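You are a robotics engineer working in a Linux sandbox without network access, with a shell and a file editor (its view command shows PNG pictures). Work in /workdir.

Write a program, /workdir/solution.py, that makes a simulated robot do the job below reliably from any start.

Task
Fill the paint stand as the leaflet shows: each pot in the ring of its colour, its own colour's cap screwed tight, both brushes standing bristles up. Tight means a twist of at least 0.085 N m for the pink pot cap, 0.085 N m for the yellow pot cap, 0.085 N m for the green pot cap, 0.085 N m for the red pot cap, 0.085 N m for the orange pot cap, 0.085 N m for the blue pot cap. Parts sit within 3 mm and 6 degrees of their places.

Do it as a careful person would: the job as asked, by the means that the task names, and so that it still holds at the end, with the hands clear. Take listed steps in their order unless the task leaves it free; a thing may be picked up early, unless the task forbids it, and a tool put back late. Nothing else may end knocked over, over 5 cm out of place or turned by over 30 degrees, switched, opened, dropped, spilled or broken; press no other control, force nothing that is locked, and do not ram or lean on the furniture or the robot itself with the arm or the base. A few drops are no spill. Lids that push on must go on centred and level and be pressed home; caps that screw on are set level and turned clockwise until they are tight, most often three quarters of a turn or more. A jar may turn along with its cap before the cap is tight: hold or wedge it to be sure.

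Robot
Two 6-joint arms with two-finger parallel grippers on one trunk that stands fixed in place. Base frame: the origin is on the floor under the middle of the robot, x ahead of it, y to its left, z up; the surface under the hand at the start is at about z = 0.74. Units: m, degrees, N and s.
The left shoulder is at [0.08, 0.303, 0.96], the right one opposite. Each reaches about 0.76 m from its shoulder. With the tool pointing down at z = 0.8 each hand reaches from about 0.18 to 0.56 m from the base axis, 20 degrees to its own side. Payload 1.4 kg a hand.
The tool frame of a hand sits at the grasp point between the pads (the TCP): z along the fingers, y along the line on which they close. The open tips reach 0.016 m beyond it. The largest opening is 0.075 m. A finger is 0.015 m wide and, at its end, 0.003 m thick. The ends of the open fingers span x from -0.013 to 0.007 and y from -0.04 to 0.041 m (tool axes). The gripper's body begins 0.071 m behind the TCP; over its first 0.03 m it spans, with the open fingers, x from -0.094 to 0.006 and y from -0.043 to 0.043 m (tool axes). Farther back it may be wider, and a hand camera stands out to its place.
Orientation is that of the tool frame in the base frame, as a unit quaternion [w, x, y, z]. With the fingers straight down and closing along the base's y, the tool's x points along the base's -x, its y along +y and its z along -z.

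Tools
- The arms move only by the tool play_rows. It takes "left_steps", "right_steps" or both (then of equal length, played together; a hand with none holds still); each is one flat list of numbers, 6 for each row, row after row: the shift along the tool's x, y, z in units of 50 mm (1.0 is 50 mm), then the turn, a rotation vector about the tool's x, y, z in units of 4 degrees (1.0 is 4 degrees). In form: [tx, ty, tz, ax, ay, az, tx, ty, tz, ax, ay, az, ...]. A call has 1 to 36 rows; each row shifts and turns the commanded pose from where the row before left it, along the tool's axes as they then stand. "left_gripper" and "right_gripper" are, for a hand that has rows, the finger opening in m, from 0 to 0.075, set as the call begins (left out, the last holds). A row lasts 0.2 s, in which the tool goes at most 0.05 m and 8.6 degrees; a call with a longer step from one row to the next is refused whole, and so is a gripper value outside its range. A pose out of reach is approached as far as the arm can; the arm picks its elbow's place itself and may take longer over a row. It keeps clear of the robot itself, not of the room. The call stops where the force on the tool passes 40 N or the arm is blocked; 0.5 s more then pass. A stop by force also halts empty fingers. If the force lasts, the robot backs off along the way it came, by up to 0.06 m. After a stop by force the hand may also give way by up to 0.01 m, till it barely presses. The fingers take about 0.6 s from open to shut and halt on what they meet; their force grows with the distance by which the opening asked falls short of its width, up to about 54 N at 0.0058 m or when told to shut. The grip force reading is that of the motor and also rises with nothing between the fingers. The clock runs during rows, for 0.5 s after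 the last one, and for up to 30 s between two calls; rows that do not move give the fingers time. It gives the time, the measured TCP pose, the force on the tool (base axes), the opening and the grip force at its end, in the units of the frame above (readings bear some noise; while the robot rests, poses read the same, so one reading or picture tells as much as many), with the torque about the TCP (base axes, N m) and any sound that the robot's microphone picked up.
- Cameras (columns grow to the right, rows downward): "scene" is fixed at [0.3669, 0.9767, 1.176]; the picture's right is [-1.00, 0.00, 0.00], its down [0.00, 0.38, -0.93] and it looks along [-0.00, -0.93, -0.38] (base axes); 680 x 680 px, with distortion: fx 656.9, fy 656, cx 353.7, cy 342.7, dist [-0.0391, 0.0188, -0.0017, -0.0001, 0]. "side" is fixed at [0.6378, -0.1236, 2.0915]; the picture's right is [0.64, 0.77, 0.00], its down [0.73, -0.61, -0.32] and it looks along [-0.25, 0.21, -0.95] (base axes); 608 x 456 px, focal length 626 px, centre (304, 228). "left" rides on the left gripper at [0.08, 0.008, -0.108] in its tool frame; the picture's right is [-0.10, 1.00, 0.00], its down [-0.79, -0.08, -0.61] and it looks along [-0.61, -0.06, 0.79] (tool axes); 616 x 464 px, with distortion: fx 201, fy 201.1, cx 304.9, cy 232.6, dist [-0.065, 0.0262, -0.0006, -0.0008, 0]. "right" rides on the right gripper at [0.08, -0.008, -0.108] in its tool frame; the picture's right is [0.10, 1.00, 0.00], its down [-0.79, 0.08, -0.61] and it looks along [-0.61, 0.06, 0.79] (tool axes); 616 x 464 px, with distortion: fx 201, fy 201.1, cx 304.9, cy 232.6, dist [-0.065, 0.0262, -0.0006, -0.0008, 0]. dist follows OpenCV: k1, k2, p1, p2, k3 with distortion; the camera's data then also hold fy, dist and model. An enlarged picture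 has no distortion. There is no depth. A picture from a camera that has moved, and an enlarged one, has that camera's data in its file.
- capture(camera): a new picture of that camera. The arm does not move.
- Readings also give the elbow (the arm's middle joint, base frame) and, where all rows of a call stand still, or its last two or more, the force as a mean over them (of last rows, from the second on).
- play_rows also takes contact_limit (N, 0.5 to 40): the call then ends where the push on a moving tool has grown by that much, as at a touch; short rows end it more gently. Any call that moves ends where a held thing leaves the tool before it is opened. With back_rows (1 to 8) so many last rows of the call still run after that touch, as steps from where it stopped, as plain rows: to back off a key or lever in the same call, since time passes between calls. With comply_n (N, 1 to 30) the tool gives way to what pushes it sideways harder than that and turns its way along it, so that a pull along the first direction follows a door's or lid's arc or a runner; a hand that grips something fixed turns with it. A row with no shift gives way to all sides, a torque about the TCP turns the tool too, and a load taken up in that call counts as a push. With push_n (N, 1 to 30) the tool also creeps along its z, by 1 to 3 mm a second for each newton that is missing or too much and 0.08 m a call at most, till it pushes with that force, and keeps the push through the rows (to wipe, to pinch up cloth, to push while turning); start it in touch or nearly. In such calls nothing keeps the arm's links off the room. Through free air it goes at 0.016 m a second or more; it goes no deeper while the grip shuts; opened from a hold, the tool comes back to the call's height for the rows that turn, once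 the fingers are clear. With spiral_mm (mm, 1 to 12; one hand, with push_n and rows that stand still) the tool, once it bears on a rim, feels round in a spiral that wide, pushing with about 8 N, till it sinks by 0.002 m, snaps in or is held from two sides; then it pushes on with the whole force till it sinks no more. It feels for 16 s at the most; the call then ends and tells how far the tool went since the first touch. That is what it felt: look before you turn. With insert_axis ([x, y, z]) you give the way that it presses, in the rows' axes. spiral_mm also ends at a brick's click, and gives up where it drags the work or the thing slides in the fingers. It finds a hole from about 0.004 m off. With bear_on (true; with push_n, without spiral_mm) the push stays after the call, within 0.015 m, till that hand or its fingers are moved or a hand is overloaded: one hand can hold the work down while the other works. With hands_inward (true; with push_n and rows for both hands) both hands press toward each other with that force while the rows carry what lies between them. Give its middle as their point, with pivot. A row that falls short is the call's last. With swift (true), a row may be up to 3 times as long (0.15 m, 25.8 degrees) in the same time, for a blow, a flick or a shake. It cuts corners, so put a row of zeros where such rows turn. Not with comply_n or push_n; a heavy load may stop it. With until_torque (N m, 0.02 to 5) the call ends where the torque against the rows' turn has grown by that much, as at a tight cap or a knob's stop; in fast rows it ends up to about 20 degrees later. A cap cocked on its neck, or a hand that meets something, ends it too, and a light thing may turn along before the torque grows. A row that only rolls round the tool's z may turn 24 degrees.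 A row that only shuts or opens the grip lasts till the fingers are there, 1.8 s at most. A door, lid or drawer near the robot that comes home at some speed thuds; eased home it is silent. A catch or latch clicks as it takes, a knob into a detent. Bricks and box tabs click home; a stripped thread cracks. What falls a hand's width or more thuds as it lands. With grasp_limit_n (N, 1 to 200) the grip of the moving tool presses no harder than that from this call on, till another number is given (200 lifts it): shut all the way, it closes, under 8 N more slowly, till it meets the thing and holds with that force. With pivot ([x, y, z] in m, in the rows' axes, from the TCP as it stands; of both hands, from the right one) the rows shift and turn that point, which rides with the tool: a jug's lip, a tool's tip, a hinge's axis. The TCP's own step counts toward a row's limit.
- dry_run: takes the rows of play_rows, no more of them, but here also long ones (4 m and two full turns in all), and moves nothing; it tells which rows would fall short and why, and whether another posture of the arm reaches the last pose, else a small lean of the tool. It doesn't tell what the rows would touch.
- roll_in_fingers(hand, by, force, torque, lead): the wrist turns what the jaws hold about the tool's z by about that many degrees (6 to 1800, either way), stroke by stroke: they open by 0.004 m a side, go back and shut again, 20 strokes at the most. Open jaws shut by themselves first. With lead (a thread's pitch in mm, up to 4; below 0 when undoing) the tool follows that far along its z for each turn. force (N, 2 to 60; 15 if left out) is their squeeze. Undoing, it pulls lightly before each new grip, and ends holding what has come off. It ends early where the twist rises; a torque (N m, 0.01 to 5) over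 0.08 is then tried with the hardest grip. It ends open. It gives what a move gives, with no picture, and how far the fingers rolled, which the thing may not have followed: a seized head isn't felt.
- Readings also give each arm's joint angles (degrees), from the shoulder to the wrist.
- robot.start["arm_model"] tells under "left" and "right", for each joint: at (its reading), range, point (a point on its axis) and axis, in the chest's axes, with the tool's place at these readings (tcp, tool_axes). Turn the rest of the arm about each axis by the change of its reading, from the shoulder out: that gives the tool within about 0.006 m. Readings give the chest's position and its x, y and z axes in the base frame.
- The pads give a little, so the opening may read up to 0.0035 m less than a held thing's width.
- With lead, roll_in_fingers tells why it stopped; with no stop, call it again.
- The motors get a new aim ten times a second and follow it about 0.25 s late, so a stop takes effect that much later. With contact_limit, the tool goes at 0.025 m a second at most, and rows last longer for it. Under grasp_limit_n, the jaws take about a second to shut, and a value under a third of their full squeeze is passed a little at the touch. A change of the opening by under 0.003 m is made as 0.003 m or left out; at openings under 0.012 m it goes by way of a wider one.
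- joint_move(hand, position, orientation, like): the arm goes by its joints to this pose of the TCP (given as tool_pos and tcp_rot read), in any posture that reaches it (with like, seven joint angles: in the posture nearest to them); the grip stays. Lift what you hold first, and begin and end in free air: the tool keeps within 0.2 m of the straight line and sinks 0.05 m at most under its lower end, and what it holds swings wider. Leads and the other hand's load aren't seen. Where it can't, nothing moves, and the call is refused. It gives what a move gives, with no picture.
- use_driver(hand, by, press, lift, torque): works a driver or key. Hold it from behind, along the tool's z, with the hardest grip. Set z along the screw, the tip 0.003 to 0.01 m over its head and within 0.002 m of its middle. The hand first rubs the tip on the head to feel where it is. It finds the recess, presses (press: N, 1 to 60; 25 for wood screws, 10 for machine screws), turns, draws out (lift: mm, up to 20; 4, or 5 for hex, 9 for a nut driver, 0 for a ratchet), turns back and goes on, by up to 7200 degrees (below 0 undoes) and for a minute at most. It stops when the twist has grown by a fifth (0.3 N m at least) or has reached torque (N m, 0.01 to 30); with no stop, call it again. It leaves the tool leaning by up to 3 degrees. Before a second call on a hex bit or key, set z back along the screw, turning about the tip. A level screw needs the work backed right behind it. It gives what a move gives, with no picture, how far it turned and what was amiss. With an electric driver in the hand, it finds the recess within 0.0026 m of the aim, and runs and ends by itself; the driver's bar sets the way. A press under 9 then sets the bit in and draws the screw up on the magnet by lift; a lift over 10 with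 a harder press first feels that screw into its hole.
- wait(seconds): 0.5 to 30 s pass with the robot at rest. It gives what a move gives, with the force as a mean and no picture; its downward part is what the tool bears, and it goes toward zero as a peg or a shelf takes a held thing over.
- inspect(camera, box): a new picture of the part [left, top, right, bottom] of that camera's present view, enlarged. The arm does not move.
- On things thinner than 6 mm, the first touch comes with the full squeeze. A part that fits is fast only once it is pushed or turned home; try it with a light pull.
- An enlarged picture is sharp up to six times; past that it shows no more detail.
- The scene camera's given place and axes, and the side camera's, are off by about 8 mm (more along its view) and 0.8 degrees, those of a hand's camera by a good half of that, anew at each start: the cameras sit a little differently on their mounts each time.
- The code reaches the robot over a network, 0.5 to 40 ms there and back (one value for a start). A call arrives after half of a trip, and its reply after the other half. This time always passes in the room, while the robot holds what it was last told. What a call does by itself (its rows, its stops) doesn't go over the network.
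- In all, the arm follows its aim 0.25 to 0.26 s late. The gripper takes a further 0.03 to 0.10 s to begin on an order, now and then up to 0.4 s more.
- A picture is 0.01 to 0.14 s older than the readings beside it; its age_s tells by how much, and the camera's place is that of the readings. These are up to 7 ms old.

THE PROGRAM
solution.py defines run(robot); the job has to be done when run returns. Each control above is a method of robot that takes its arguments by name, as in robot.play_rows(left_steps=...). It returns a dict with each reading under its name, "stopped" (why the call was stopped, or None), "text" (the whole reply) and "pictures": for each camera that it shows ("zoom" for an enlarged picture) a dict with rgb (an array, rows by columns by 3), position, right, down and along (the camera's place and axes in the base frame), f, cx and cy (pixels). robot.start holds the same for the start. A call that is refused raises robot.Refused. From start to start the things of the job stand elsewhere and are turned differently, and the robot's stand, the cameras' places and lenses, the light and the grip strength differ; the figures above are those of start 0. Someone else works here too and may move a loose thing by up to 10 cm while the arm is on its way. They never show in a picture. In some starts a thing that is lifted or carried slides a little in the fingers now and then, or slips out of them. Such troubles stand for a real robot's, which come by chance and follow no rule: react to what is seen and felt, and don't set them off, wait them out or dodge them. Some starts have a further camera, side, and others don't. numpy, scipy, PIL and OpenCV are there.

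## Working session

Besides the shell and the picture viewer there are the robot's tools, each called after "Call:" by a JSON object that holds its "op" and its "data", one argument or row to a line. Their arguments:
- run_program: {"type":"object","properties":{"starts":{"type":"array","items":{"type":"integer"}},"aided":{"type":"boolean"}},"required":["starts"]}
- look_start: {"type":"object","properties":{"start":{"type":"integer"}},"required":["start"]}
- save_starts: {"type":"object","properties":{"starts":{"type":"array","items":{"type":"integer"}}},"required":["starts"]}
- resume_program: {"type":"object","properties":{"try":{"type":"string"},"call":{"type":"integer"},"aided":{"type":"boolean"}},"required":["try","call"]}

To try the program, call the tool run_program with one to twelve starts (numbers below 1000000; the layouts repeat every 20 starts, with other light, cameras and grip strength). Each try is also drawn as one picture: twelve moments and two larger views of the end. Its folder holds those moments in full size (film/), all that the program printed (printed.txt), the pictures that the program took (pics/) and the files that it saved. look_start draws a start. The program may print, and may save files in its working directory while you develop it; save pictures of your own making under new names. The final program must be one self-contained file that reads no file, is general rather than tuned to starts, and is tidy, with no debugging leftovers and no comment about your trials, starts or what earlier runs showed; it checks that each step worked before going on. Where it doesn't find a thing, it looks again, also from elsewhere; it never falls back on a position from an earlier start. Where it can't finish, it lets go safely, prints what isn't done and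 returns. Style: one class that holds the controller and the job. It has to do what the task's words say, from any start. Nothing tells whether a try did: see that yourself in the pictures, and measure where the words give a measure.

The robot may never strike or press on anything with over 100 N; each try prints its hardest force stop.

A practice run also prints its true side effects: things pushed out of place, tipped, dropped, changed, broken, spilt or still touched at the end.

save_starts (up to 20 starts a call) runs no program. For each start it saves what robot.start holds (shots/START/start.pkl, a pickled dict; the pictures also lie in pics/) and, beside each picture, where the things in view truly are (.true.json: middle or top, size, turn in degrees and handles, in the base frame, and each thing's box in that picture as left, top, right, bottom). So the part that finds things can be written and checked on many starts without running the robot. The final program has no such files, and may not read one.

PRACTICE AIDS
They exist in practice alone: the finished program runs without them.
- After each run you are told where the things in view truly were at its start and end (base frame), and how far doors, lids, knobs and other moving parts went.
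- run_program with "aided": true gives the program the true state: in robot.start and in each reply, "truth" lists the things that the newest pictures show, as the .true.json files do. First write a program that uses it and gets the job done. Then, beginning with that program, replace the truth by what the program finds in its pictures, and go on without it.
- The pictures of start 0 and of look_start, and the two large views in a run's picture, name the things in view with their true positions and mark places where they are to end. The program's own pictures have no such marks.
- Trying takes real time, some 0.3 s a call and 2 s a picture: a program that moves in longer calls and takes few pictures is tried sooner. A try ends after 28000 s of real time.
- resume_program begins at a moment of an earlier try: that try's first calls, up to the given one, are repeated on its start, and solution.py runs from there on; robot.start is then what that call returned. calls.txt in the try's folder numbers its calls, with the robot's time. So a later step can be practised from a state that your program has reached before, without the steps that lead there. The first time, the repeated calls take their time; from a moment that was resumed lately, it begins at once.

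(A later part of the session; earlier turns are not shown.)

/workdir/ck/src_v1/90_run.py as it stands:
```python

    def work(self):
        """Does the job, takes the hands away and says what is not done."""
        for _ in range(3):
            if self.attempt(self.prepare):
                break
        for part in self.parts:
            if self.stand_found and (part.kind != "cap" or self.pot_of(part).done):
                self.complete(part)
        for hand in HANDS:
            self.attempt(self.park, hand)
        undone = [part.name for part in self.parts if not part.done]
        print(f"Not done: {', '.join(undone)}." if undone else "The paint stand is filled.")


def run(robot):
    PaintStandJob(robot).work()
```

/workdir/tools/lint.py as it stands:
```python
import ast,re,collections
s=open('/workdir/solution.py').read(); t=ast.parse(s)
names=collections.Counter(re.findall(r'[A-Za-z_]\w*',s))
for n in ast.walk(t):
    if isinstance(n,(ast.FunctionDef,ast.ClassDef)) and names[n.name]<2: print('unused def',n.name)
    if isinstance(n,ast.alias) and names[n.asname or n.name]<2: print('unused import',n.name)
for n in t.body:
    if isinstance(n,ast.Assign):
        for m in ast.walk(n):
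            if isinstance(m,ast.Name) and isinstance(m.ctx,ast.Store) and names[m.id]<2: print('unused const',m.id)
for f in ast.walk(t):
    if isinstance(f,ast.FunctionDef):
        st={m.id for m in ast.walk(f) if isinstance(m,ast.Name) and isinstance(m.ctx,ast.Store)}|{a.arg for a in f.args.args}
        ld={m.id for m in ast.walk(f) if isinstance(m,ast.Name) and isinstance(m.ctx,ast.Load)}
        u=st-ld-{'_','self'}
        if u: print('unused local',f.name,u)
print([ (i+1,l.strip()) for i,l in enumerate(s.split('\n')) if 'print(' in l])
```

```bash
cd /workdir && wc -l src/*.py && cat tools/build.sh
```

```text
  299 src/10_geometry.py
  218 src/20_vision.py
  239 src/30_parts.py
  401 src/40_control.py
  194 src/50_plan.py
  416 src/60_job.py
   16 src/90_run.py
 1783 total
#!/bin/sh
# build.sh [exp.py]: dev build; without argument the final build
cd /workdir
if [ -n "$1" ]; then cat src/[0-8]*.py tools/dev.py "$1" > solution.py
else cat src/[0-9]*.py | grep -v '#DBG' | sed 's/, first=0):  #DEV/):/' > solution.py; fi
cat src/[0-8]*.py tools/dev.py > tools/sol.py
python3 -m py_compile solution.py
```

```bash
cd /workdir && cat src/60_job.py
```

```text
    # ------------------------------------------------------------ taking and putting

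    def take(self, part):
        """Goes over a part, looks again and, if it still lies as it did, takes it."""
        foot, axis, (hand, grasp, heading, part.onward) = part.foot, part.axis, self.route(part)
        p, R = grasp_pose(foot, axis, *grasp, heading)
        self.travel(hand, p + 0.075 * UP, R)
        self.grip(hand, OPENING[part.kind])
        middle = foot + axis * [1, 1, 0] * 0.37 * LENGTH[part.kind]
        if not any(seen is part for half in (0.075, 0.14) for seen in self.notice(hand, middle, half, part)):
            if self.measure(hand, part, foot, axis, ROUGHLY) is None:
                part.foot = None
                raise Setback(f"the {part.name} is not where it was")
        heading = level_headings(part.axis, heading)[0]
        p, R = grasp_pose(part.foot, part.axis, *grasp, heading)
        if norm(part.foot - foot) > 0.015 or part.axis @ axis < np.cos(20 * DEG):
            return
        part.tried.append(grasp[0])
        if self.room(hand, part, p, R)[1] <= 0:
            raise Setback(f"there is no room to take the {part.name} from this side")
        if part.kind == "brush" or part.axis[2] > LEVEL:
            self.close_in(part, hand, grasp, heading, UP, (0.04 if part.kind == "pot" else 0.028, 0))
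        else:
            # Every other time, a fallen pot is taken higher up, over a tray's rim that it may have rolled against.
            higher = 0.006 * (part.kind == "pot" and self.setbacks % 2 == 0)
            self.move(hand, [(p + 0.045 * UP, R, NO_FORCE)])
            self.reach(hand, p + higher * UP, R)
        self.clasp(part, hand)
        part.tried = []
        if part.axis[2] > LEVEL and not self.over_stand(part.foot):
            self.emptied.insert(0, part.foot)
        self.shift(hand, 0.045 * UP)
        if not self.measure_held(part):
            raise Setback(f"the {part.name} is not seen well in the fingers")

    def close_in(self, part, hand, grasp, heading, way, distances):
        """Brings the open fingers round a part in steps, measuring its place before each."""
        for distance, slack in zip(distances, (WIDELY if part.hand else ROUGHLY, ROUGHLY)):
            found = self.measure(hand, part, part.foot, part.axis, slack, (4 if part.hand else 2) * DEG)
            if found is None:
                raise Setback(f"the {part.name} is not seen well")
            part.foot = found[0]
            if part.kind == "brush" or part.hand:
                part.axis = found[1]
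                heading = heading if part.hand else level_headings(part.axis, heading)[0]
            p, R = grasp_pose(part.foot, part.axis, *grasp, heading)
            if part.kind == "brush":
                # It goes deeper into the fingers, the more so where there is nothing under it.
                p = p + BRUSH_BITE * (2 if part.hand else 1) * unit(R[:, 2] - (R[:, 2] @ part.axis) * part.axis)
            self.reach(hand, p + distance * way, R)

    def reach(self, hand, p, R):
        """Goes straight to a pose, and back again if something is in the way."""
        start = self.pose(hand)
        arrived = self.move(hand, [(p, R, NO_FORCE)])
        print("AT", self.robot.n, np.round((self.pose(hand)[0] - p) @ R / MM, 1))  #DBG
        if not arrived or norm(self.pose(hand)[0] - p) > 9 * MM:
            self.move(hand, [(*start, NO_FORCE)])
            raise Setback(f"something is in the way of the {hand} hand")

    def clasp(self, part, hand):
        """Shuts the fingers on a part and checks its width."""
        width = self.grip(hand, 0, GRIP_FORCE[part.kind])
        print("CLASP", self.robot.n, part.name, width)  #DBG
        if not -(5 if part.kind == "brush" else 3.5) * MM < width - 2 * RADIUS[part.kind] < 1.5 * MM:
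            self.grip(hand, OPENING[part.kind])
            raise Setback(f"the fingers did not shut on the {part.name}")
        part.hand = hand
        self.set_held(part, part.foot, part.axis)
        part.held_foot[1] = part.held_axis[1] = 0
        part.lean = (3 if part.kind != "brush" and part.axis[2] > LEVEL else 12) * DEG

    def let_go(self, part):
        """Opens the fingers and raises them; gives the hand."""
        hand = part.hand
        (part.foot, part.axis), part.hand = self.held_pose(hand), None
        if abs(part.axis[2]) > 0.9:
            part.axis = np.sign(part.axis[2]) * UP
        self.grip(hand, OPENING[part.kind])
        self.shift(hand, 0.045 * UP)
        return hand

    def set_down(self, part, corner):
        """Stands a pot or cap on a free corner of the stand, to be taken anew."""
        heading = self.heading_at(part, self.on_stand(corner, 0))
        self.travel(part.hand, *self.carry_pose(part, self.on_stand(corner, 0.035), UP, heading))
        self.check_stand(part.hand)
        self.measure_held(part)
        self.carry(part, [self.on_stand(corner, -0.004)], heading)
        self.let_go(part)

    def put_aside(self, part):
        """Sets a part that is not getting home down on a free place, in a posture that the grasp allows."""
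        hand, size = part.hand, LENGTH[part.kind]
        corners = [self.on_stand(corner, 0) for corner in FREE_CORNERS if part.kind != "brush"]
        leans = {"pot": (0, 90, -90, 180), "cap": (0, 180), "brush": (90, -90)}[part.kind]
        for lean, turn, place in product(leans, (0, 90), self.emptied + corners):
            axis = rot_z(bearing(hand, place) + turn * DEG) @ rot_y(lean * DEG) @ UP
            foot = place - axis * size / 2 + UP * (RADIUS[part.kind] if abs(lean) == 90 else size / 2)
            heading = self.stance(hand, part, foot, axis, self.held_grasp(part))[1]
            if heading is not None:
                self.travel(hand, *self.carry_pose(part, foot + 0.04 * UP, axis, heading))
                self.carry(part, [foot], heading, axis)
                self.let_go(part)
                return
        raise Setback(f"there is no free place for the {part.name}")

    def bring_over(self, part):
        """Brings a pot or brush over its place, and gives the hand's heading there."""
        hand, heading = part.hand, self.heading_at(part, self.on_stand(part.home))
        p, R = self.carry_pose(part, self.on_stand(part.home) + HOVER, UP, heading)
        short = p - 0.13 * facing(heading) + 0.025 * UP
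        if self.marks_in_view(hand, p, R) < 3 and self.room(hand, part, short, R)[1] > 0:
            self.travel(hand, short, R)
            self.sight(hand, part.home)
        self.travel(hand, *self.carry_pose(part, self.on_stand(part.home) + HOVER, UP, heading))
        self.check_stand(hand, part.home)
        self.measure_held(part)
        return heading

    def depth(self, part):
        return STAND_Z - self.held_pose(part.hand)[0][2]

    def seat(self, part, heading, aside=NO_FORCE):
        """Pushes a part that has entered its place to the bottom; tells whether it got there."""
        seated = self.carry_pose(part, self.on_stand(part.home) + aside, UP, heading)
        self.move(part.hand, [(*seated, force * -UP) for force in (0, 3, 3, 1)])
        print("SEATED", self.robot.n, np.round((self.held_pose(part.hand)[0] - self.on_stand(part.home)) / MM, 1))  #DBG
        return self.depth(part) > -0.66 * part.home[2]

    def insert_pot(self, pot):
        """Puts a pot into its well. Where it meets the rim, that shows just how it sits in the fingers."""
        hand, heading = pot.hand, self.bring_over(pot)
        for attempt, beyond in enumerate(np.outer([0, 0, 1.5, -1.5, 3, -3], MM * facing(heading))):
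            self.carry(pot, [self.on_stand(pot.home, 0.012)], heading)
            self.sight(hand, pot.home)
            if not attempt:
                self.measure_held(pot)
            feet = [self.on_stand(pot.home, height) + beyond for height in (0.003, -0.012)]
            self.carry(pot, feet, heading, speed=0.02)
            print("INSERT", self.robot.n, np.round((self.held_pose(hand)[0] - self.on_stand(pot.home)) / MM, 1))  #DBG
            if self.depth(pot) < 0.006:
                self.sight(hand, pot.home)
                self.measure_held(pot, STAND_Z)
            elif self.seat(pot, heading, beyond):
                pot.spot = pot.home
                return self.confirm(pot, self.let_go(pot))
        self.carry(pot, [self.on_stand(pot.home, 0.02)], heading)
        raise Setback(f"the {pot.name} does not go in")

    def insert_brush(self, brush):
        """Lines a brush up over its hole, lowers it, and lets go only once it is seen to be in."""
        heading, watched = self.bring_over(brush), self.watch(brush)

        def miss():
            """How far the brush's axis passes from the middle of the hole's mouth."""
            self.measure_across(brush, watched)
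            foot, axis = self.held_pose(brush.hand)
            return foot + axis * self.depth(brush) / axis[2] - self.on_stand(brush.home, 0)

        self.measure_across(brush, watched)
        for _ in range(4):
            aside = np.zeros(3)
            aside = wrong = self.wrong()  #DBG
            for _ in range(6):
                self.carry(brush, [self.on_stand(brush.home, height) + aside for height in (0.016, 0.009)], heading)
                print("READ", np.round((self.held_pose(brush.hand)[0] - self.on_stand(brush.home, 0) - aside) / MM, 1), end=" ")  #DBG
                off = miss()
                off = off - wrong  #DBG
                if norm(off) < MM:
                    break
                aside = aside - 0.3 * off
            self.shift(brush.hand, (self.depth(brush) - 0.011) * UP, 0.02)
            print("INSERT", self.robot.n, np.round((self.held_pose(brush.hand)[0] - self.on_stand(brush.home, 0)) / MM, 1))  #DBG
            if norm(miss()) < (2 if watched else 4) * MM and self.depth(brush) > 3 * MM:
                if self.seat(brush, heading) and norm(miss()) < 4 * MM:
                    brush.spot = brush.home
                    return self.confirm(brush, self.let_go(brush))
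            self.shift(brush.hand, (self.depth(brush) + 0.02) * UP)
            self.measure_across(brush, watched)
        raise Setback(f"the {brush.name} does not go in")

    def examine(self, part, hand):
        """Looks at a part that was put in its place, and gives how far it stands above its seat."""
        self.check_stand(hand, part.home)
        found = self.measure(hand, part, self.on_stand(part.spot), UP, (1.2, 1.2, 5))
        if found is None:
            part.misses += 1
            if part.misses % 3 == 0:
                part.spot = part.foot = None
            raise Setback(f"the {part.name} is not seen in its place")
        offset = self.in_stand_frame(found[0]) - part.home
        print("EXAMINE", self.robot.n, part.name, np.round(offset / MM, 1), round(np.arccos(found[1][2]) / DEG, 1))  #DBG
        if norm(offset[:2]) > 4 * MM or offset[2] > 6.5 * MM or found[1][2] < np.cos(6 * DEG):
            part.spot, part.foot = None, found[0]
            raise Setback(f"the {part.name} does not stand in its place")
        part.spot = np.r_[part.home[:2] + offset[:2], part.spot[2]]
        return offset[2]

    def confirm(self, part, hand=None):
        """Checks that a part is home, with a hand that is over it or else from a new side."""
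        if hand is None:
            hand, grasp, heading = self.best_stance(part, grasps(part.kind))
            self.travel(hand, *grasp_pose(self.on_stand(part.home) + 0.045 * UP, UP, *grasp, heading))
        if self.examine(part, hand) > 2 * MM and part.kind == "cap":
            part.tight = False
            raise Setback(f"the {part.name} is not screwed down")
        part.done = True

    # ------------------------------------------------------------ caps

    def start_cap(self, cap):
        """Hooks a cap's low edge over the neck, then slides and levels it till it sinks onto the thread."""
        hand, heading = cap.hand, self.heading_at(cap, self.on_stand(cap.home), 15 * DEG)
        pot, low = self.pot_of(cap), -facing(heading)
        leaning, first = rot(np.cross(UP, low) * HOOK_TILT) @ UP, heading + 15 * DEG
        self.travel(hand, *self.carry_pose(cap, self.on_stand(pot.spot, RIM + 0.035), leaning, first))
        aim = HOOK_OFFSET * low
        for _ in range(6):
            self.check_stand(hand)
            found = self.measure(hand, pot, pot.foot, UP, (1.5, 1.5, 0.2), DEG)
            if found is not None:
                pot.spot = np.r_[self.in_stand_frame(found[0])[:2], pot.home[2]]
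            self.measure_held(cap)
            self.carry(cap, [self.on_stand(pot.spot, RIM + 0.012) + aim], first, leaning)
            self.sight(hand)
            rim = self.on_stand(pot.spot, RIM)
            self.carry(cap, [rim + aim + lift * UP for lift in (0.003, -0.005)], first, leaning, 0.02)
            self.sight(hand)
            rim = self.on_stand(pot.spot, RIM)
            self.measure_held(cap, rim[2])
            offset = self.held_pose(hand)[0] - rim
            print("TOUCH", self.robot.n, np.round(offset @ rot_z(heading) / MM, 1), self.rel(cap, heading), round(self.held_grasp(cap)[1] / DEG))  #DBG
            aim = aim + np.clip(0.6 * (HOOK_OFFSET * low - offset), -MM, MM) * [1, 1, 0]
            stops = [(offset, leaning, 0, 0), (0 * low, leaning, 15, 1.5),
                     (-0.003 * UP, UP, 25, 0.5), (-0.006 * UP, UP, 30, 0)]
            self.move(hand, [(*self.carry_pose(cap, rim + way, axis, first - turn * DEG), -4 * UP - push * low)
                             for way, axis, turn, push in stops], 0.01)
            print("READ", np.round((self.held_pose(hand)[0] - rim) @ rot_z(heading) / MM, 1))  #DBG
            self.sight(hand)
            print("HOOK", self.robot.n, np.round((self.held_pose(hand)[0] - rim) @ rot_z(heading) / MM, 1), self.rel(cap, heading))  #DBG
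            if self.held_pose(hand)[0][2] < rim[2] - 3.5 * MM:
                self.move(hand, [(*self.pose(hand), -UP)])
                cap.spot = np.r_[pot.spot[:2], THREAD_START]
                return self.let_go(cap)
            self.carry(cap, [rim + 0.004 * UP], heading)
            self.carry(cap, [rim + 0.035 * UP], first, leaning)
        raise Setback(f"the {cap.name} does not sink onto its neck")

    def turn_range(self, hand, cap, grasp, heading):
        """The headings between which the hand can turn a cap, from the leftmost to the rightmost."""
        ends = []
        for side in (1, -1):
            end = heading + side * 25 * DEG
            for turn in heading + side * np.arange(30, 51, 5) * DEG:
                if self.room(hand, cap, *grasp_pose(cap.foot, UP, *grasp, turn))[1] < 0.005:
                    break
                end = turn
            ends.append(end)
        return ends

    def stroke(self, hand, stops):
        """Grips a cap and turns it while it wedges the pot in its well. Gives the twist at the end."""
        if abs(self.grip(hand, 0) - 2 * RADIUS["cap"] + MM) > 2 * MM:
            self.grip(hand, OPENING["cap"])
            raise Setback("the fingers did not shut on the cap")
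        force = -PRESS_FORCE * UP + WEDGE_FORCE * facing(bearing(hand, stops[0][0]))
        arrived = self.move(hand, [(p, R, force) for p, R in stops])
        twist = self.now[hand + "_torque"][2]
        print("STROKE", self.robot.n, self.now[hand + "_width"], self.now[hand + "_contact_force"], self.now[hand + "_torque"], end=" ")  #DBG
        if arrived:
            self.move(hand, [(*stops[-1], -UP)])
        self.grip(hand, OPENING["cap"])
        if not arrived:
            raise Setback("the hand was stopped while it turned the cap")
        return twist

    def screw(self, cap):
        """Turns a cap down in strokes, till two have ended with the twist of a tight cap."""
        hand, grasp, heading = self.best_stance(cap, [(0.006, tilt) for _, tilt in grasps("cap")], 25 * DEG)
        first, last = self.turn_range(hand, cap, grasp, heading)

        def arc(start, end, lift=0.0):
            turns = np.linspace(start, end, int(abs(end - start) / (6 * DEG)) + 2)
            return [grasp_pose(self.on_stand(cap.spot) + lift * UP, UP, *grasp, turn) for turn in turns]

        def swing(start, end, lift=0.0):
            self.move(hand, [(*stop, NO_FORCE) for stop in arc(start, end, lift)])

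        self.travel(hand, *arc(heading, heading, 0.033)[0])
        self.grip(hand, OPENING["cap"])
        self.examine(cap, hand)
        print("ON", self.robot.n, hand, round(grasp[1] / DEG), round((first - last) / DEG), self.dbg(hand, cap))  #DBG
        # The hand learns both ends of its swing above the cap before it comes down round it.
        for start, end, lift in ((heading, last, 0.025), (last, first, 0.025), (first, first, 0)):
            swing(start, end, lift)
            self.sight(hand)
        twists = []
        while not cap.tight and len(twists) * (first - last) < MOST_TURN:
            swing(last if twists else first, first)
            twists.append(self.stroke(hand, arc(first, last)))
            print()  #DBG
            cap.spot[2] = max(cap.spot[2] - (first - last) / (2 * np.pi) * PITCH, SEAT["cap"])
            cap.tight = len(twists) * (first - last) > LEAST_TURN and sorted(twists)[-2] > TIGHT + ROLL_FRICTION
        swing(last, heading)
        self.shift(hand, 0.035 * UP)
        if not cap.tight:
            raise Setback(f"the {cap.name} does not get tight")
        self.confirm(cap, hand)
        print("OFF", self.dbg(hand, cap))  #DBG

    # ------------------------------------------------------------ from hand to hand

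    def meeting(self, part, grasp):
        """Where a part is best passed on to this grasp: its foot and axis, and each hand's heading."""
        ways = ((part.hand, self.held_grasp(part)), (other(part.hand), grasp))
        sides = np.sign([BASE[hand][1] for hand, _ in ways])

        def unpack(v):
            return np.array([0.36, 0, 0.96]) + 0.15 * v[:3], rot(np.r_[v[3:5], 0]) @ UP, v[5:] - 1.4 * sides

        def cost(v):
            foot, axis, headings = unpack(v)
            margins, balls = [(foot[2] - 0.9) * 10 + 0.4, (foot[0] - 0.3) * 10 + 0.4], []
            for (hand, way), heading, side in zip(ways, headings, sides):
                p, R = grasp_pose(foot, axis, *way, heading)
                balls.append(hand_balls(p, R, OPENING[part.kind]))
                margins += [0.2 - side * R[1, 2], (balls[-1][:, 0].min() - BEAM_X) * 10]
                for q in (inverse(hand, p - back * R[:, 2], R, -np.pi) for back in (0, 0.07)):
                    margins += [-2] if q is None else [*(q - JOINT_RANGE[:, 0]), *(JOINT_RANGE[:, 1] - q), q[2] - 0.6]
            margins.append(gap_between(*balls) * 20)
            return np.exp(-8 * np.array(margins)).sum() + 0.01 * v @ v + 0.08 * v[2] ** 2

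        guesses = np.random.default_rng(0).normal(size=(1500, 7)) * [0.3, 0.3, 0.3, 0.8, 0.8, 1.5, 1.5]
        best = min((minimize(cost, guess, method="Powell", options={"xtol": 0.02, "ftol": 0.01})
                    for guess in sorted(guesses, key=cost)[:4]), key=lambda fit: fit.fun)
        print("MEET", round(best.fun, 2), unpack(best.x))  #DBG
        if best.fun > 2:
            raise Setback(f"the {part.name} cannot be passed on")
        return unpack(best.x)

    def hand_over(self, part, grasp):
        """Passes a part to the other hand in the air."""
        giver, taker = part.hand, other(part.hand)
        foot, axis, headings = self.meeting(part, grasp)
        self.travel(giver, *self.carry_pose(part, foot, axis, headings[0]))
        self.measure_held(part)
        part.foot, part.axis = self.held_pose(giver)
        p, R = grasp_pose(part.foot, part.axis, *grasp, headings[1])
        self.grip(taker, OPENING[part.kind])
        self.travel(taker, p - 0.07 * R[:, 2], R)
        self.close_in(part, taker, grasp, headings[1], -R[:, 2], (0.03, 0))
        self.clasp(part, taker)
        part.onward.pop(0)
        self.grip(giver, OPENING[part.kind])
        self.shift(giver, -0.07 * self.pose(giver)[1][:, 2])
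        self.park(giver)
        self.measure_held(part)

    # ------------------------------------------------------------ the job

    def advance(self, part):
        """Takes the next step with a part."""
        if not self.stand_found:
            self.find_stand()
        elif part.spot is not None:
            (self.confirm if part.tight else self.screw)(part)
        elif part.foot is None:
            if not any(self.search(hand, [part], part) for hand in self.finders(part)):
                raise Setback(f"the {part.name} is not found")
        elif not part.hand:
            self.take(part)
        elif part.onward:
            stage, where = part.onward[0]
            (self.hand_over if stage == "pass" else self.set_down)(part, where)
        else:
            {"pot": self.insert_pot, "cap": self.start_cap, "brush": self.insert_brush}[part.kind](part)

    def attempt(self, step, *arguments):
        """Takes a step and tells whether it went without a setback."""
        try:
            step(*arguments)
        except (Setback, ValueError, self.robot.Refused) as trouble:
            print(f"Setback: {trouble}")
            self.on_setback(trouble)  #DBG
            return False
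        return True

    def complete(self, part, first=0):  #DEV
        """Works on a part till it is in its place, with another approach after each setback,
        and with a new grasp after three of them in a row."""
        self.setbacks = in_hand = 0
        self.setbacks = first  #DBG
        for _ in range(45):
            failed = not self.attempt(self.put_aside if in_hand == 3 else self.advance, part)
            self.setbacks, in_hand = self.setbacks + failed, in_hand + failed if part.hand else 0
            if part.done or self.setbacks > 15:
                break
        if part.hand:
            self.attempt(self.put_aside, part)
        return part.done

    def finders(self, part):
        return HANDS if part.kind == "pot" else HANDS[::-1]

    def prepare(self):
        """Learns where the cameras, the stand and the parts are."""
        for hand in HANDS:
            self.park(hand)
        for hand in HANDS:
            if not self.find_fingertips(hand):
                any(self.find_fingertips(hand) for _ in self.lookouts(hand))
        self.find_stand()
        for hand in HANDS:
            self.search(hand, [part for part in self.parts if self.finders(part)[0] == hand])
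```

```bash
cd /workdir && cat exp/e8.py && tools/build.sh && python3 tools/lint.py; grep -n 'DBG\|DEV' solution.py; awk 'length>120' solution.py; wc -l solution.py; cp solution.py ck/solution_v4.py; rm -rf ck/src_v4; cp -r src ck/src_v4
```

```text
def run(robot):
    say = quiet(); j = PaintStandJob(Spy(robot)); record(j)
    j.prepare(); rest_of_job(j, say)
unused def run
unused def __init__
[(1703, 'print(f"Setback: {trouble}")'), (1744, 'print(f"Not done: {\', \'.join(undone)}." if undone else "The paint stand is filled.")')]
1748 solution.py
```

```bash
cd /workdir && cat src/50_plan.py src/90_run.py
```

```text
    # ------------------------------------------------------------ finding

    def lookouts(self, hand):
        """Takes a hand from one place with a wide view to the next, and gives its heading at each."""
        for radius, turn, tilt in LOOKOUTS:
            heading = -np.sign(BASE[hand][1]) * (turn * DEG - abs(self.approach[0]) / 3)
            self.travel(hand, BASE[hand] + radius * facing(heading) - 0.02 * UP, tool(heading, tilt * DEG))
            yield heading

    def find_stand(self):
        """Looks round till the stand's rings are seen, and then at them with each free hand from several sides."""
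        free = [hand for hand in HANDS if not self.load(hand)]
        state, doubt = self.state, block_diag(self.doubt[:36, :36], np.diag(STAND_DOUBT ** 2))
        for hand in HANDS:
            if not self.parked[hand]:
                self.park(hand)
        for hand in free:
            for _ in self.lookouts(hand):
                score, place = spot_stand(self.look(hand))
                print("STAND", hand, score, place)  #DBG
                if score > 1.2:
                    self.state, self.doubt = np.r_[state[:36], place], doubt
                    self.stand_found = self.sight(hand, rough=True)
                    if self.stand_found and all(map(self.study_stand, sorted(free, key=lambda each: each != hand))):
                        return
                    self.state, self.stand_found = state, False
        raise Setback("the stand is not found")

    def study_stand(self, hand):
        seen, toward = 0, bearing(hand, self.stand()[0])
        for turn, tilt, height in ((0, 15, 0.13), (45, 25, 0.1), (-45, 25, 0.1), (0, 38, 0.1), (20, 5, 0.12)):
            R = tool(toward + turn * DEG, tilt * DEG)
            for back in np.arange(0.03, 0.3, 0.01):
                p = self.on_stand((0, 0), height) - back * facing(toward)
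                if self.joints_for(hand, p, R, 24 * DEG) is not None:
                    self.travel(hand, p, R)
                    seen += self.sight(hand, rough=True)
                    break
        return seen >= 2

    def notice(self, hand, centre, half, wanted=None):
        """Notes the loose parts that an enlarged picture of a place shows, and gives them.
        A wanted pot or cap that does not stand there is looked for in any posture."""
        view, noticed = self.look(hand, centre + half * circle(8)), []
        fallen = wanted and wanted.kind != "brush" and wanted.foot is not None and wanted.axis[2] < LEVEL
        loose = [part for part in self.parts if not part.hand and part.spot is None and not (fallen and part is wanted)]
        matches = []
        for kind, floor in product(("pot", "cap"), (TRAY_Z, STAND_Z)[:1 + self.over_stand(centre, half)]):
            parts = [part for part in loose if part.kind == kind]
            found = spot_upright(view, kind, [part.colour for part in parts], floor, centre, half)
            matches += [(*found[part.colour], part) for part in parts]
        for score, foot, part in sorted(matches, key=lambda match: -match[0]):
            alone = all(seen is not part and norm(seen.foot - foot) > 0.025 for seen in noticed)
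            if score > 0.6 and alone and self.over_stand(foot) == (foot[2] > TRAY_RIM_Z):
                if fit_part(view, part.kind, part.colour, foot, UP, np.array(ROUGHLY) * MM, 2 * DEG):
                    part.foot, part.axis = foot, UP
                    noticed.append(part)
        if wanted and wanted.kind != "brush" and not any(seen is wanted for seen in noticed):
            noticed += [wanted] * self.notice_fallen(view, wanted, centre, half)
        brushes = [part for part in loose if part.kind == "brush"]
        found = spot_brushes(view, BRUSH_REST_Z, centre, half + 0.05)
        ways = [[0.03 if part.foot is None else norm(part.foot - foot + HANDLE_GRIP * (part.axis - axis))
                 for part in brushes] for foot, axis in found]
        for row, column in zip(*linear_sum_assignment(np.reshape(ways, (len(found), len(brushes))))):
            brushes[column].foot, brushes[column].axis = found[row]
            noticed.append(brushes[column])
        print("NOTICE", self.robot.n, hand, [part.name for part in noticed])  #DBG
        return noticed

    def notice_fallen(self, view, part, centre, half):
        """Matches a pot or cap in any posture with the largest patches of its paint; tells whether it is found."""
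        grid, well = plan_view(view, STAND_Z + 0.01, centre, half, 2 * MM)[0], self.on_stand(part.home, 0)
        paint = colour_classes(view, grid, part.colour, well, part.kind == "cap") == 0
        share = cv2.GaussianBlur(paint.astype(np.float32), (0, 0), 4)
        peaks = (share == cv2.dilate(share, np.ones((17, 17)))) & (share > 0.15)
        best = (250, None, None)
        for guess in grid[peaks][np.argsort(-share[peaks])][:3]:
            flatness = 30 if part.kind == "cap" or self.over_stand(guess) else 200
            if not self.over_stand(guess):
                ray = guess - view.p
                guess = view.p + ray * (TRAY_Z - 2 * MM + CYLINDERS[part.kind][1] - view.p[2]) / ray[2]
            best = max(best, fit_fallen(view, part.kind, part.colour, well, guess, flatness), key=lambda fit: fit[0])
        if best[1] is not None:
            part.foot, part.axis = best[1:]
            print("FALLEN", self.robot.n, part.name, round(best[0]), np.round(part.foot + part.axis * LENGTH[part.kind] / 2, 3), np.round(part.axis, 2))  #DBG
        return best[1] is not None

    def search(self, hand, parts, wanted=None):
        """Looks round with a hand till the places of these parts are known."""
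        for heading in self.lookouts(hand):
            ahead = np.r_[self.pose(hand)[0][:2], TRAY_Z] + 0.02 * facing(heading)
            for aside in (0, 0.14, -0.14):
                self.notice(hand, ahead + aside * facing(heading + np.pi / 2), 0.12, wanted)
                if all(part.foot is not None for part in parts):
                    return True
        return False

    # ------------------------------------------------------------ planning

    def stance(self, hand, part, foot, axis, grasp, swing=0.0):
        """The cheapest way to stand at a part with this grasp (height, tilt): cost and heading.

        swing is how far the hand has to turn to either side there."""
        toward = bearing(hand, foot)
        best, (liked, tilt) = (np.inf, None), self.approach + [toward, 0]
        widest = (85 if abs(axis[2]) > LEVEL else 115) * DEG
        headings = [heading for heading in level_headings(axis, toward) if abs(wrap(heading - toward)) < widest]
        for heading in sorted(headings, key=lambda heading: abs(wrap(heading - liked))):
            fingers = grasp_pose(foot, axis, *grasp, heading)[1][:, 2]
            cost = abs(np.arctan2(fingers @ facing(heading), -fingers[2]) - tilt) / (12 * DEG)
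            cost += abs(wrap(heading - liked)) / (40 * DEG)
            if cost > best[0]:
                continue
            elbow, gap = np.inf, np.inf
            if norm(foot - self.on_stand(part.home)) < 0.01:
                marks = self.marks_in_view(hand, *grasp_pose(foot + HOVER, axis, *grasp, heading))
                cost += (np.inf, 4, 2, 0)[min(marks, 3)]
            for turn, lift in ((0, 0), (0, 0.03), (0, 0.06)) + (((swing, 0), (-swing, 0)) if swing else ()):
                room = self.room(hand, part, *grasp_pose(foot + lift * UP, axis, *grasp, heading + turn))
                elbow, gap = np.minimum((elbow, gap), room)
                if gap <= 0:
                    break
            else:
                cost += max(58 * DEG - elbow, 0) / (8 * DEG) + max(0.014 - gap, 0) / (3 * MM)
                best = (cost, heading) if cost < best[0] else best
        return best

    def marks_in_view(self, hand, p, R):
        """How many of the stand's rings and holes a hand has to steer by in this pose."""
        (offset, axes), lens = self.mount[hand], self.lens[hand]
        marks = np.array([self.on_stand(mark, 0) for mark in (*WELLS.values(), *BRUSH_HOLES)])
        uv = pixels(lens, (marks - p - R @ offset) @ R @ axes)
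        return (np.abs(uv - lens.centre) < lens.centre - 15).all(1).sum()

    def room(self, hand, part, p, R):
        """The elbow's bend and the open hand's clearance in a pose at a part; zeros if it is out of reach."""
        q = self.joints_for(hand, p, R, 8 * DEG)
        if q is None or q[2] < LEAST_ELBOW or (p + R @ self.mount[hand][0])[0] < BEAM_X + 0.01:
            return 0.0, 0.0
        return q[2], self.clearance(hand, p, R, OPENING[part.kind], part)

    def stances(self, part, foot, axis, choice, swing=0.0):
        """Cost and heading for each hand and grasp that can work on a part at this place."""
        found = {(hand, grasp): self.stance(hand, part, foot, axis, grasp, swing) for hand in HANDS for grasp in choice}
        return {way: stance for way, stance in found.items() if stance[1] is not None}

    def home_stances(self, part, choice):
        return self.stances(part, self.on_stand(part.home), UP, choice, 15 * DEG * (part.kind == "cap"))

    def best_stance(self, part, choice, swing=0.0):
        """The best hand, grasp and heading to work on a part in its place."""
        ways = self.stances(part, self.on_stand(part.spot), UP, choice, swing)
        if not ways:
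            raise Setback(f"no hand reaches the {part.name}")
        (hand, grasp), (_, heading) = min(ways.items(), key=lambda way: way[1])
        return hand, grasp, heading

    def route(self, part):
        """The cheapest hand, grasp and heading to take a part with, and the stages on its way home:
        to be passed on to another grasp, or to be set down on a corner of the stand."""
        choice, upright = grasps(part.kind), part.axis[2] > LEVEL
        puts, takes = self.home_stances(part, choice), self.stances(part, part.foot, part.axis, choice)
        routes = [(takes[way][0] + puts[way][0], way, takes[way][1], []) for way in takes if way in puts]
        endings = [(cost, way, []) for way, (cost, _) in puts.items()]
        parked = upright and part.foot[2] > STAND_Z - 0.008 and routes
        if part.kind != "brush" and not parked and not any(route[0] < 5 for route in routes):
            for corner in FREE_CORNERS:
                stops, stages = self.stances(part, self.on_stand(corner, 0), UP, choice), [("set down", corner)]
                rest = min([stops[way][0] + puts[way][0] for way in stops if way in puts], default=np.inf)
                endings += [(max(cost, rest) + 3, way, stages) for way, (cost, _) in stops.items()]
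                routes += [(max(takes[way][0] + stops[way][0], rest) + 3, way, takes[way][1], stages)
                           for way in takes if way in stops]
        if not upright:
            choice = grasps_from_above(part)
            for (hand, grasp), (cost, heading) in self.stances(part, part.foot, part.axis, choice).items():
                between = [("pass", (HANDLE_GRIP, 90 * DEG))] * (grasp[0] == FERRULE_GRIP)
                cost += 7 + 3 * len(between) + 6 * (grasp[0] == BUTT_GRIP)
                routes += [(cost + rest, (hand, grasp), heading, between + [("pass", way[1])] + stages)
                           for rest, way, stages in endings if (way[0] == hand) == bool(between)]
        routes = [(cost + 4 * part.tried.count(way[1][0]), way, *rest) for cost, way, *rest in routes if cost < np.inf]
        if not routes:
            part.foot = None
            raise Setback(f"no hand can bring the {part.name} to its place")
        cost, (hand, grasp), heading, onward = min(routes, key=lambda route: route[0])
        print("ROUTE", part.name, round(cost, 1), hand, round(grasp[0], 3), round(grasp[1] / DEG), round(heading / DEG), [(a, np.round(b, 3)) for a, b in onward])  #DBG
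        return hand, grasp, heading, onward

    def heading_at(self, part, foot, swing=0.0):
        """The best heading to bring a held part to this place with."""
        heading = self.stance(part.hand, part, foot, UP, self.held_grasp(part), swing)[1]
        if heading is None:
            raise Setback(f"the {part.hand} hand cannot bring the {part.name} to {np.round(foot, 3)}")
        return heading

    def work(self):
        """Does the job, takes the hands away and says what is not done."""
        while self.setbacks < 3 and not self.attempt(self.prepare):
            self.setbacks += 1
        for part in self.parts:
            if self.stand_found and not any(map(self.load, HANDS)) and (part.kind != "cap" or self.pot_of(part).done):
                self.complete(part)
        for hand in HANDS:
            self.attempt(self.park, hand)
        undone = [part.name for part in self.parts if not part.done]
        print(f"Not done: {', '.join(undone)}." if undone else "The paint stand is filled.")


def run(robot):
    PaintStandJob(robot).work()
```

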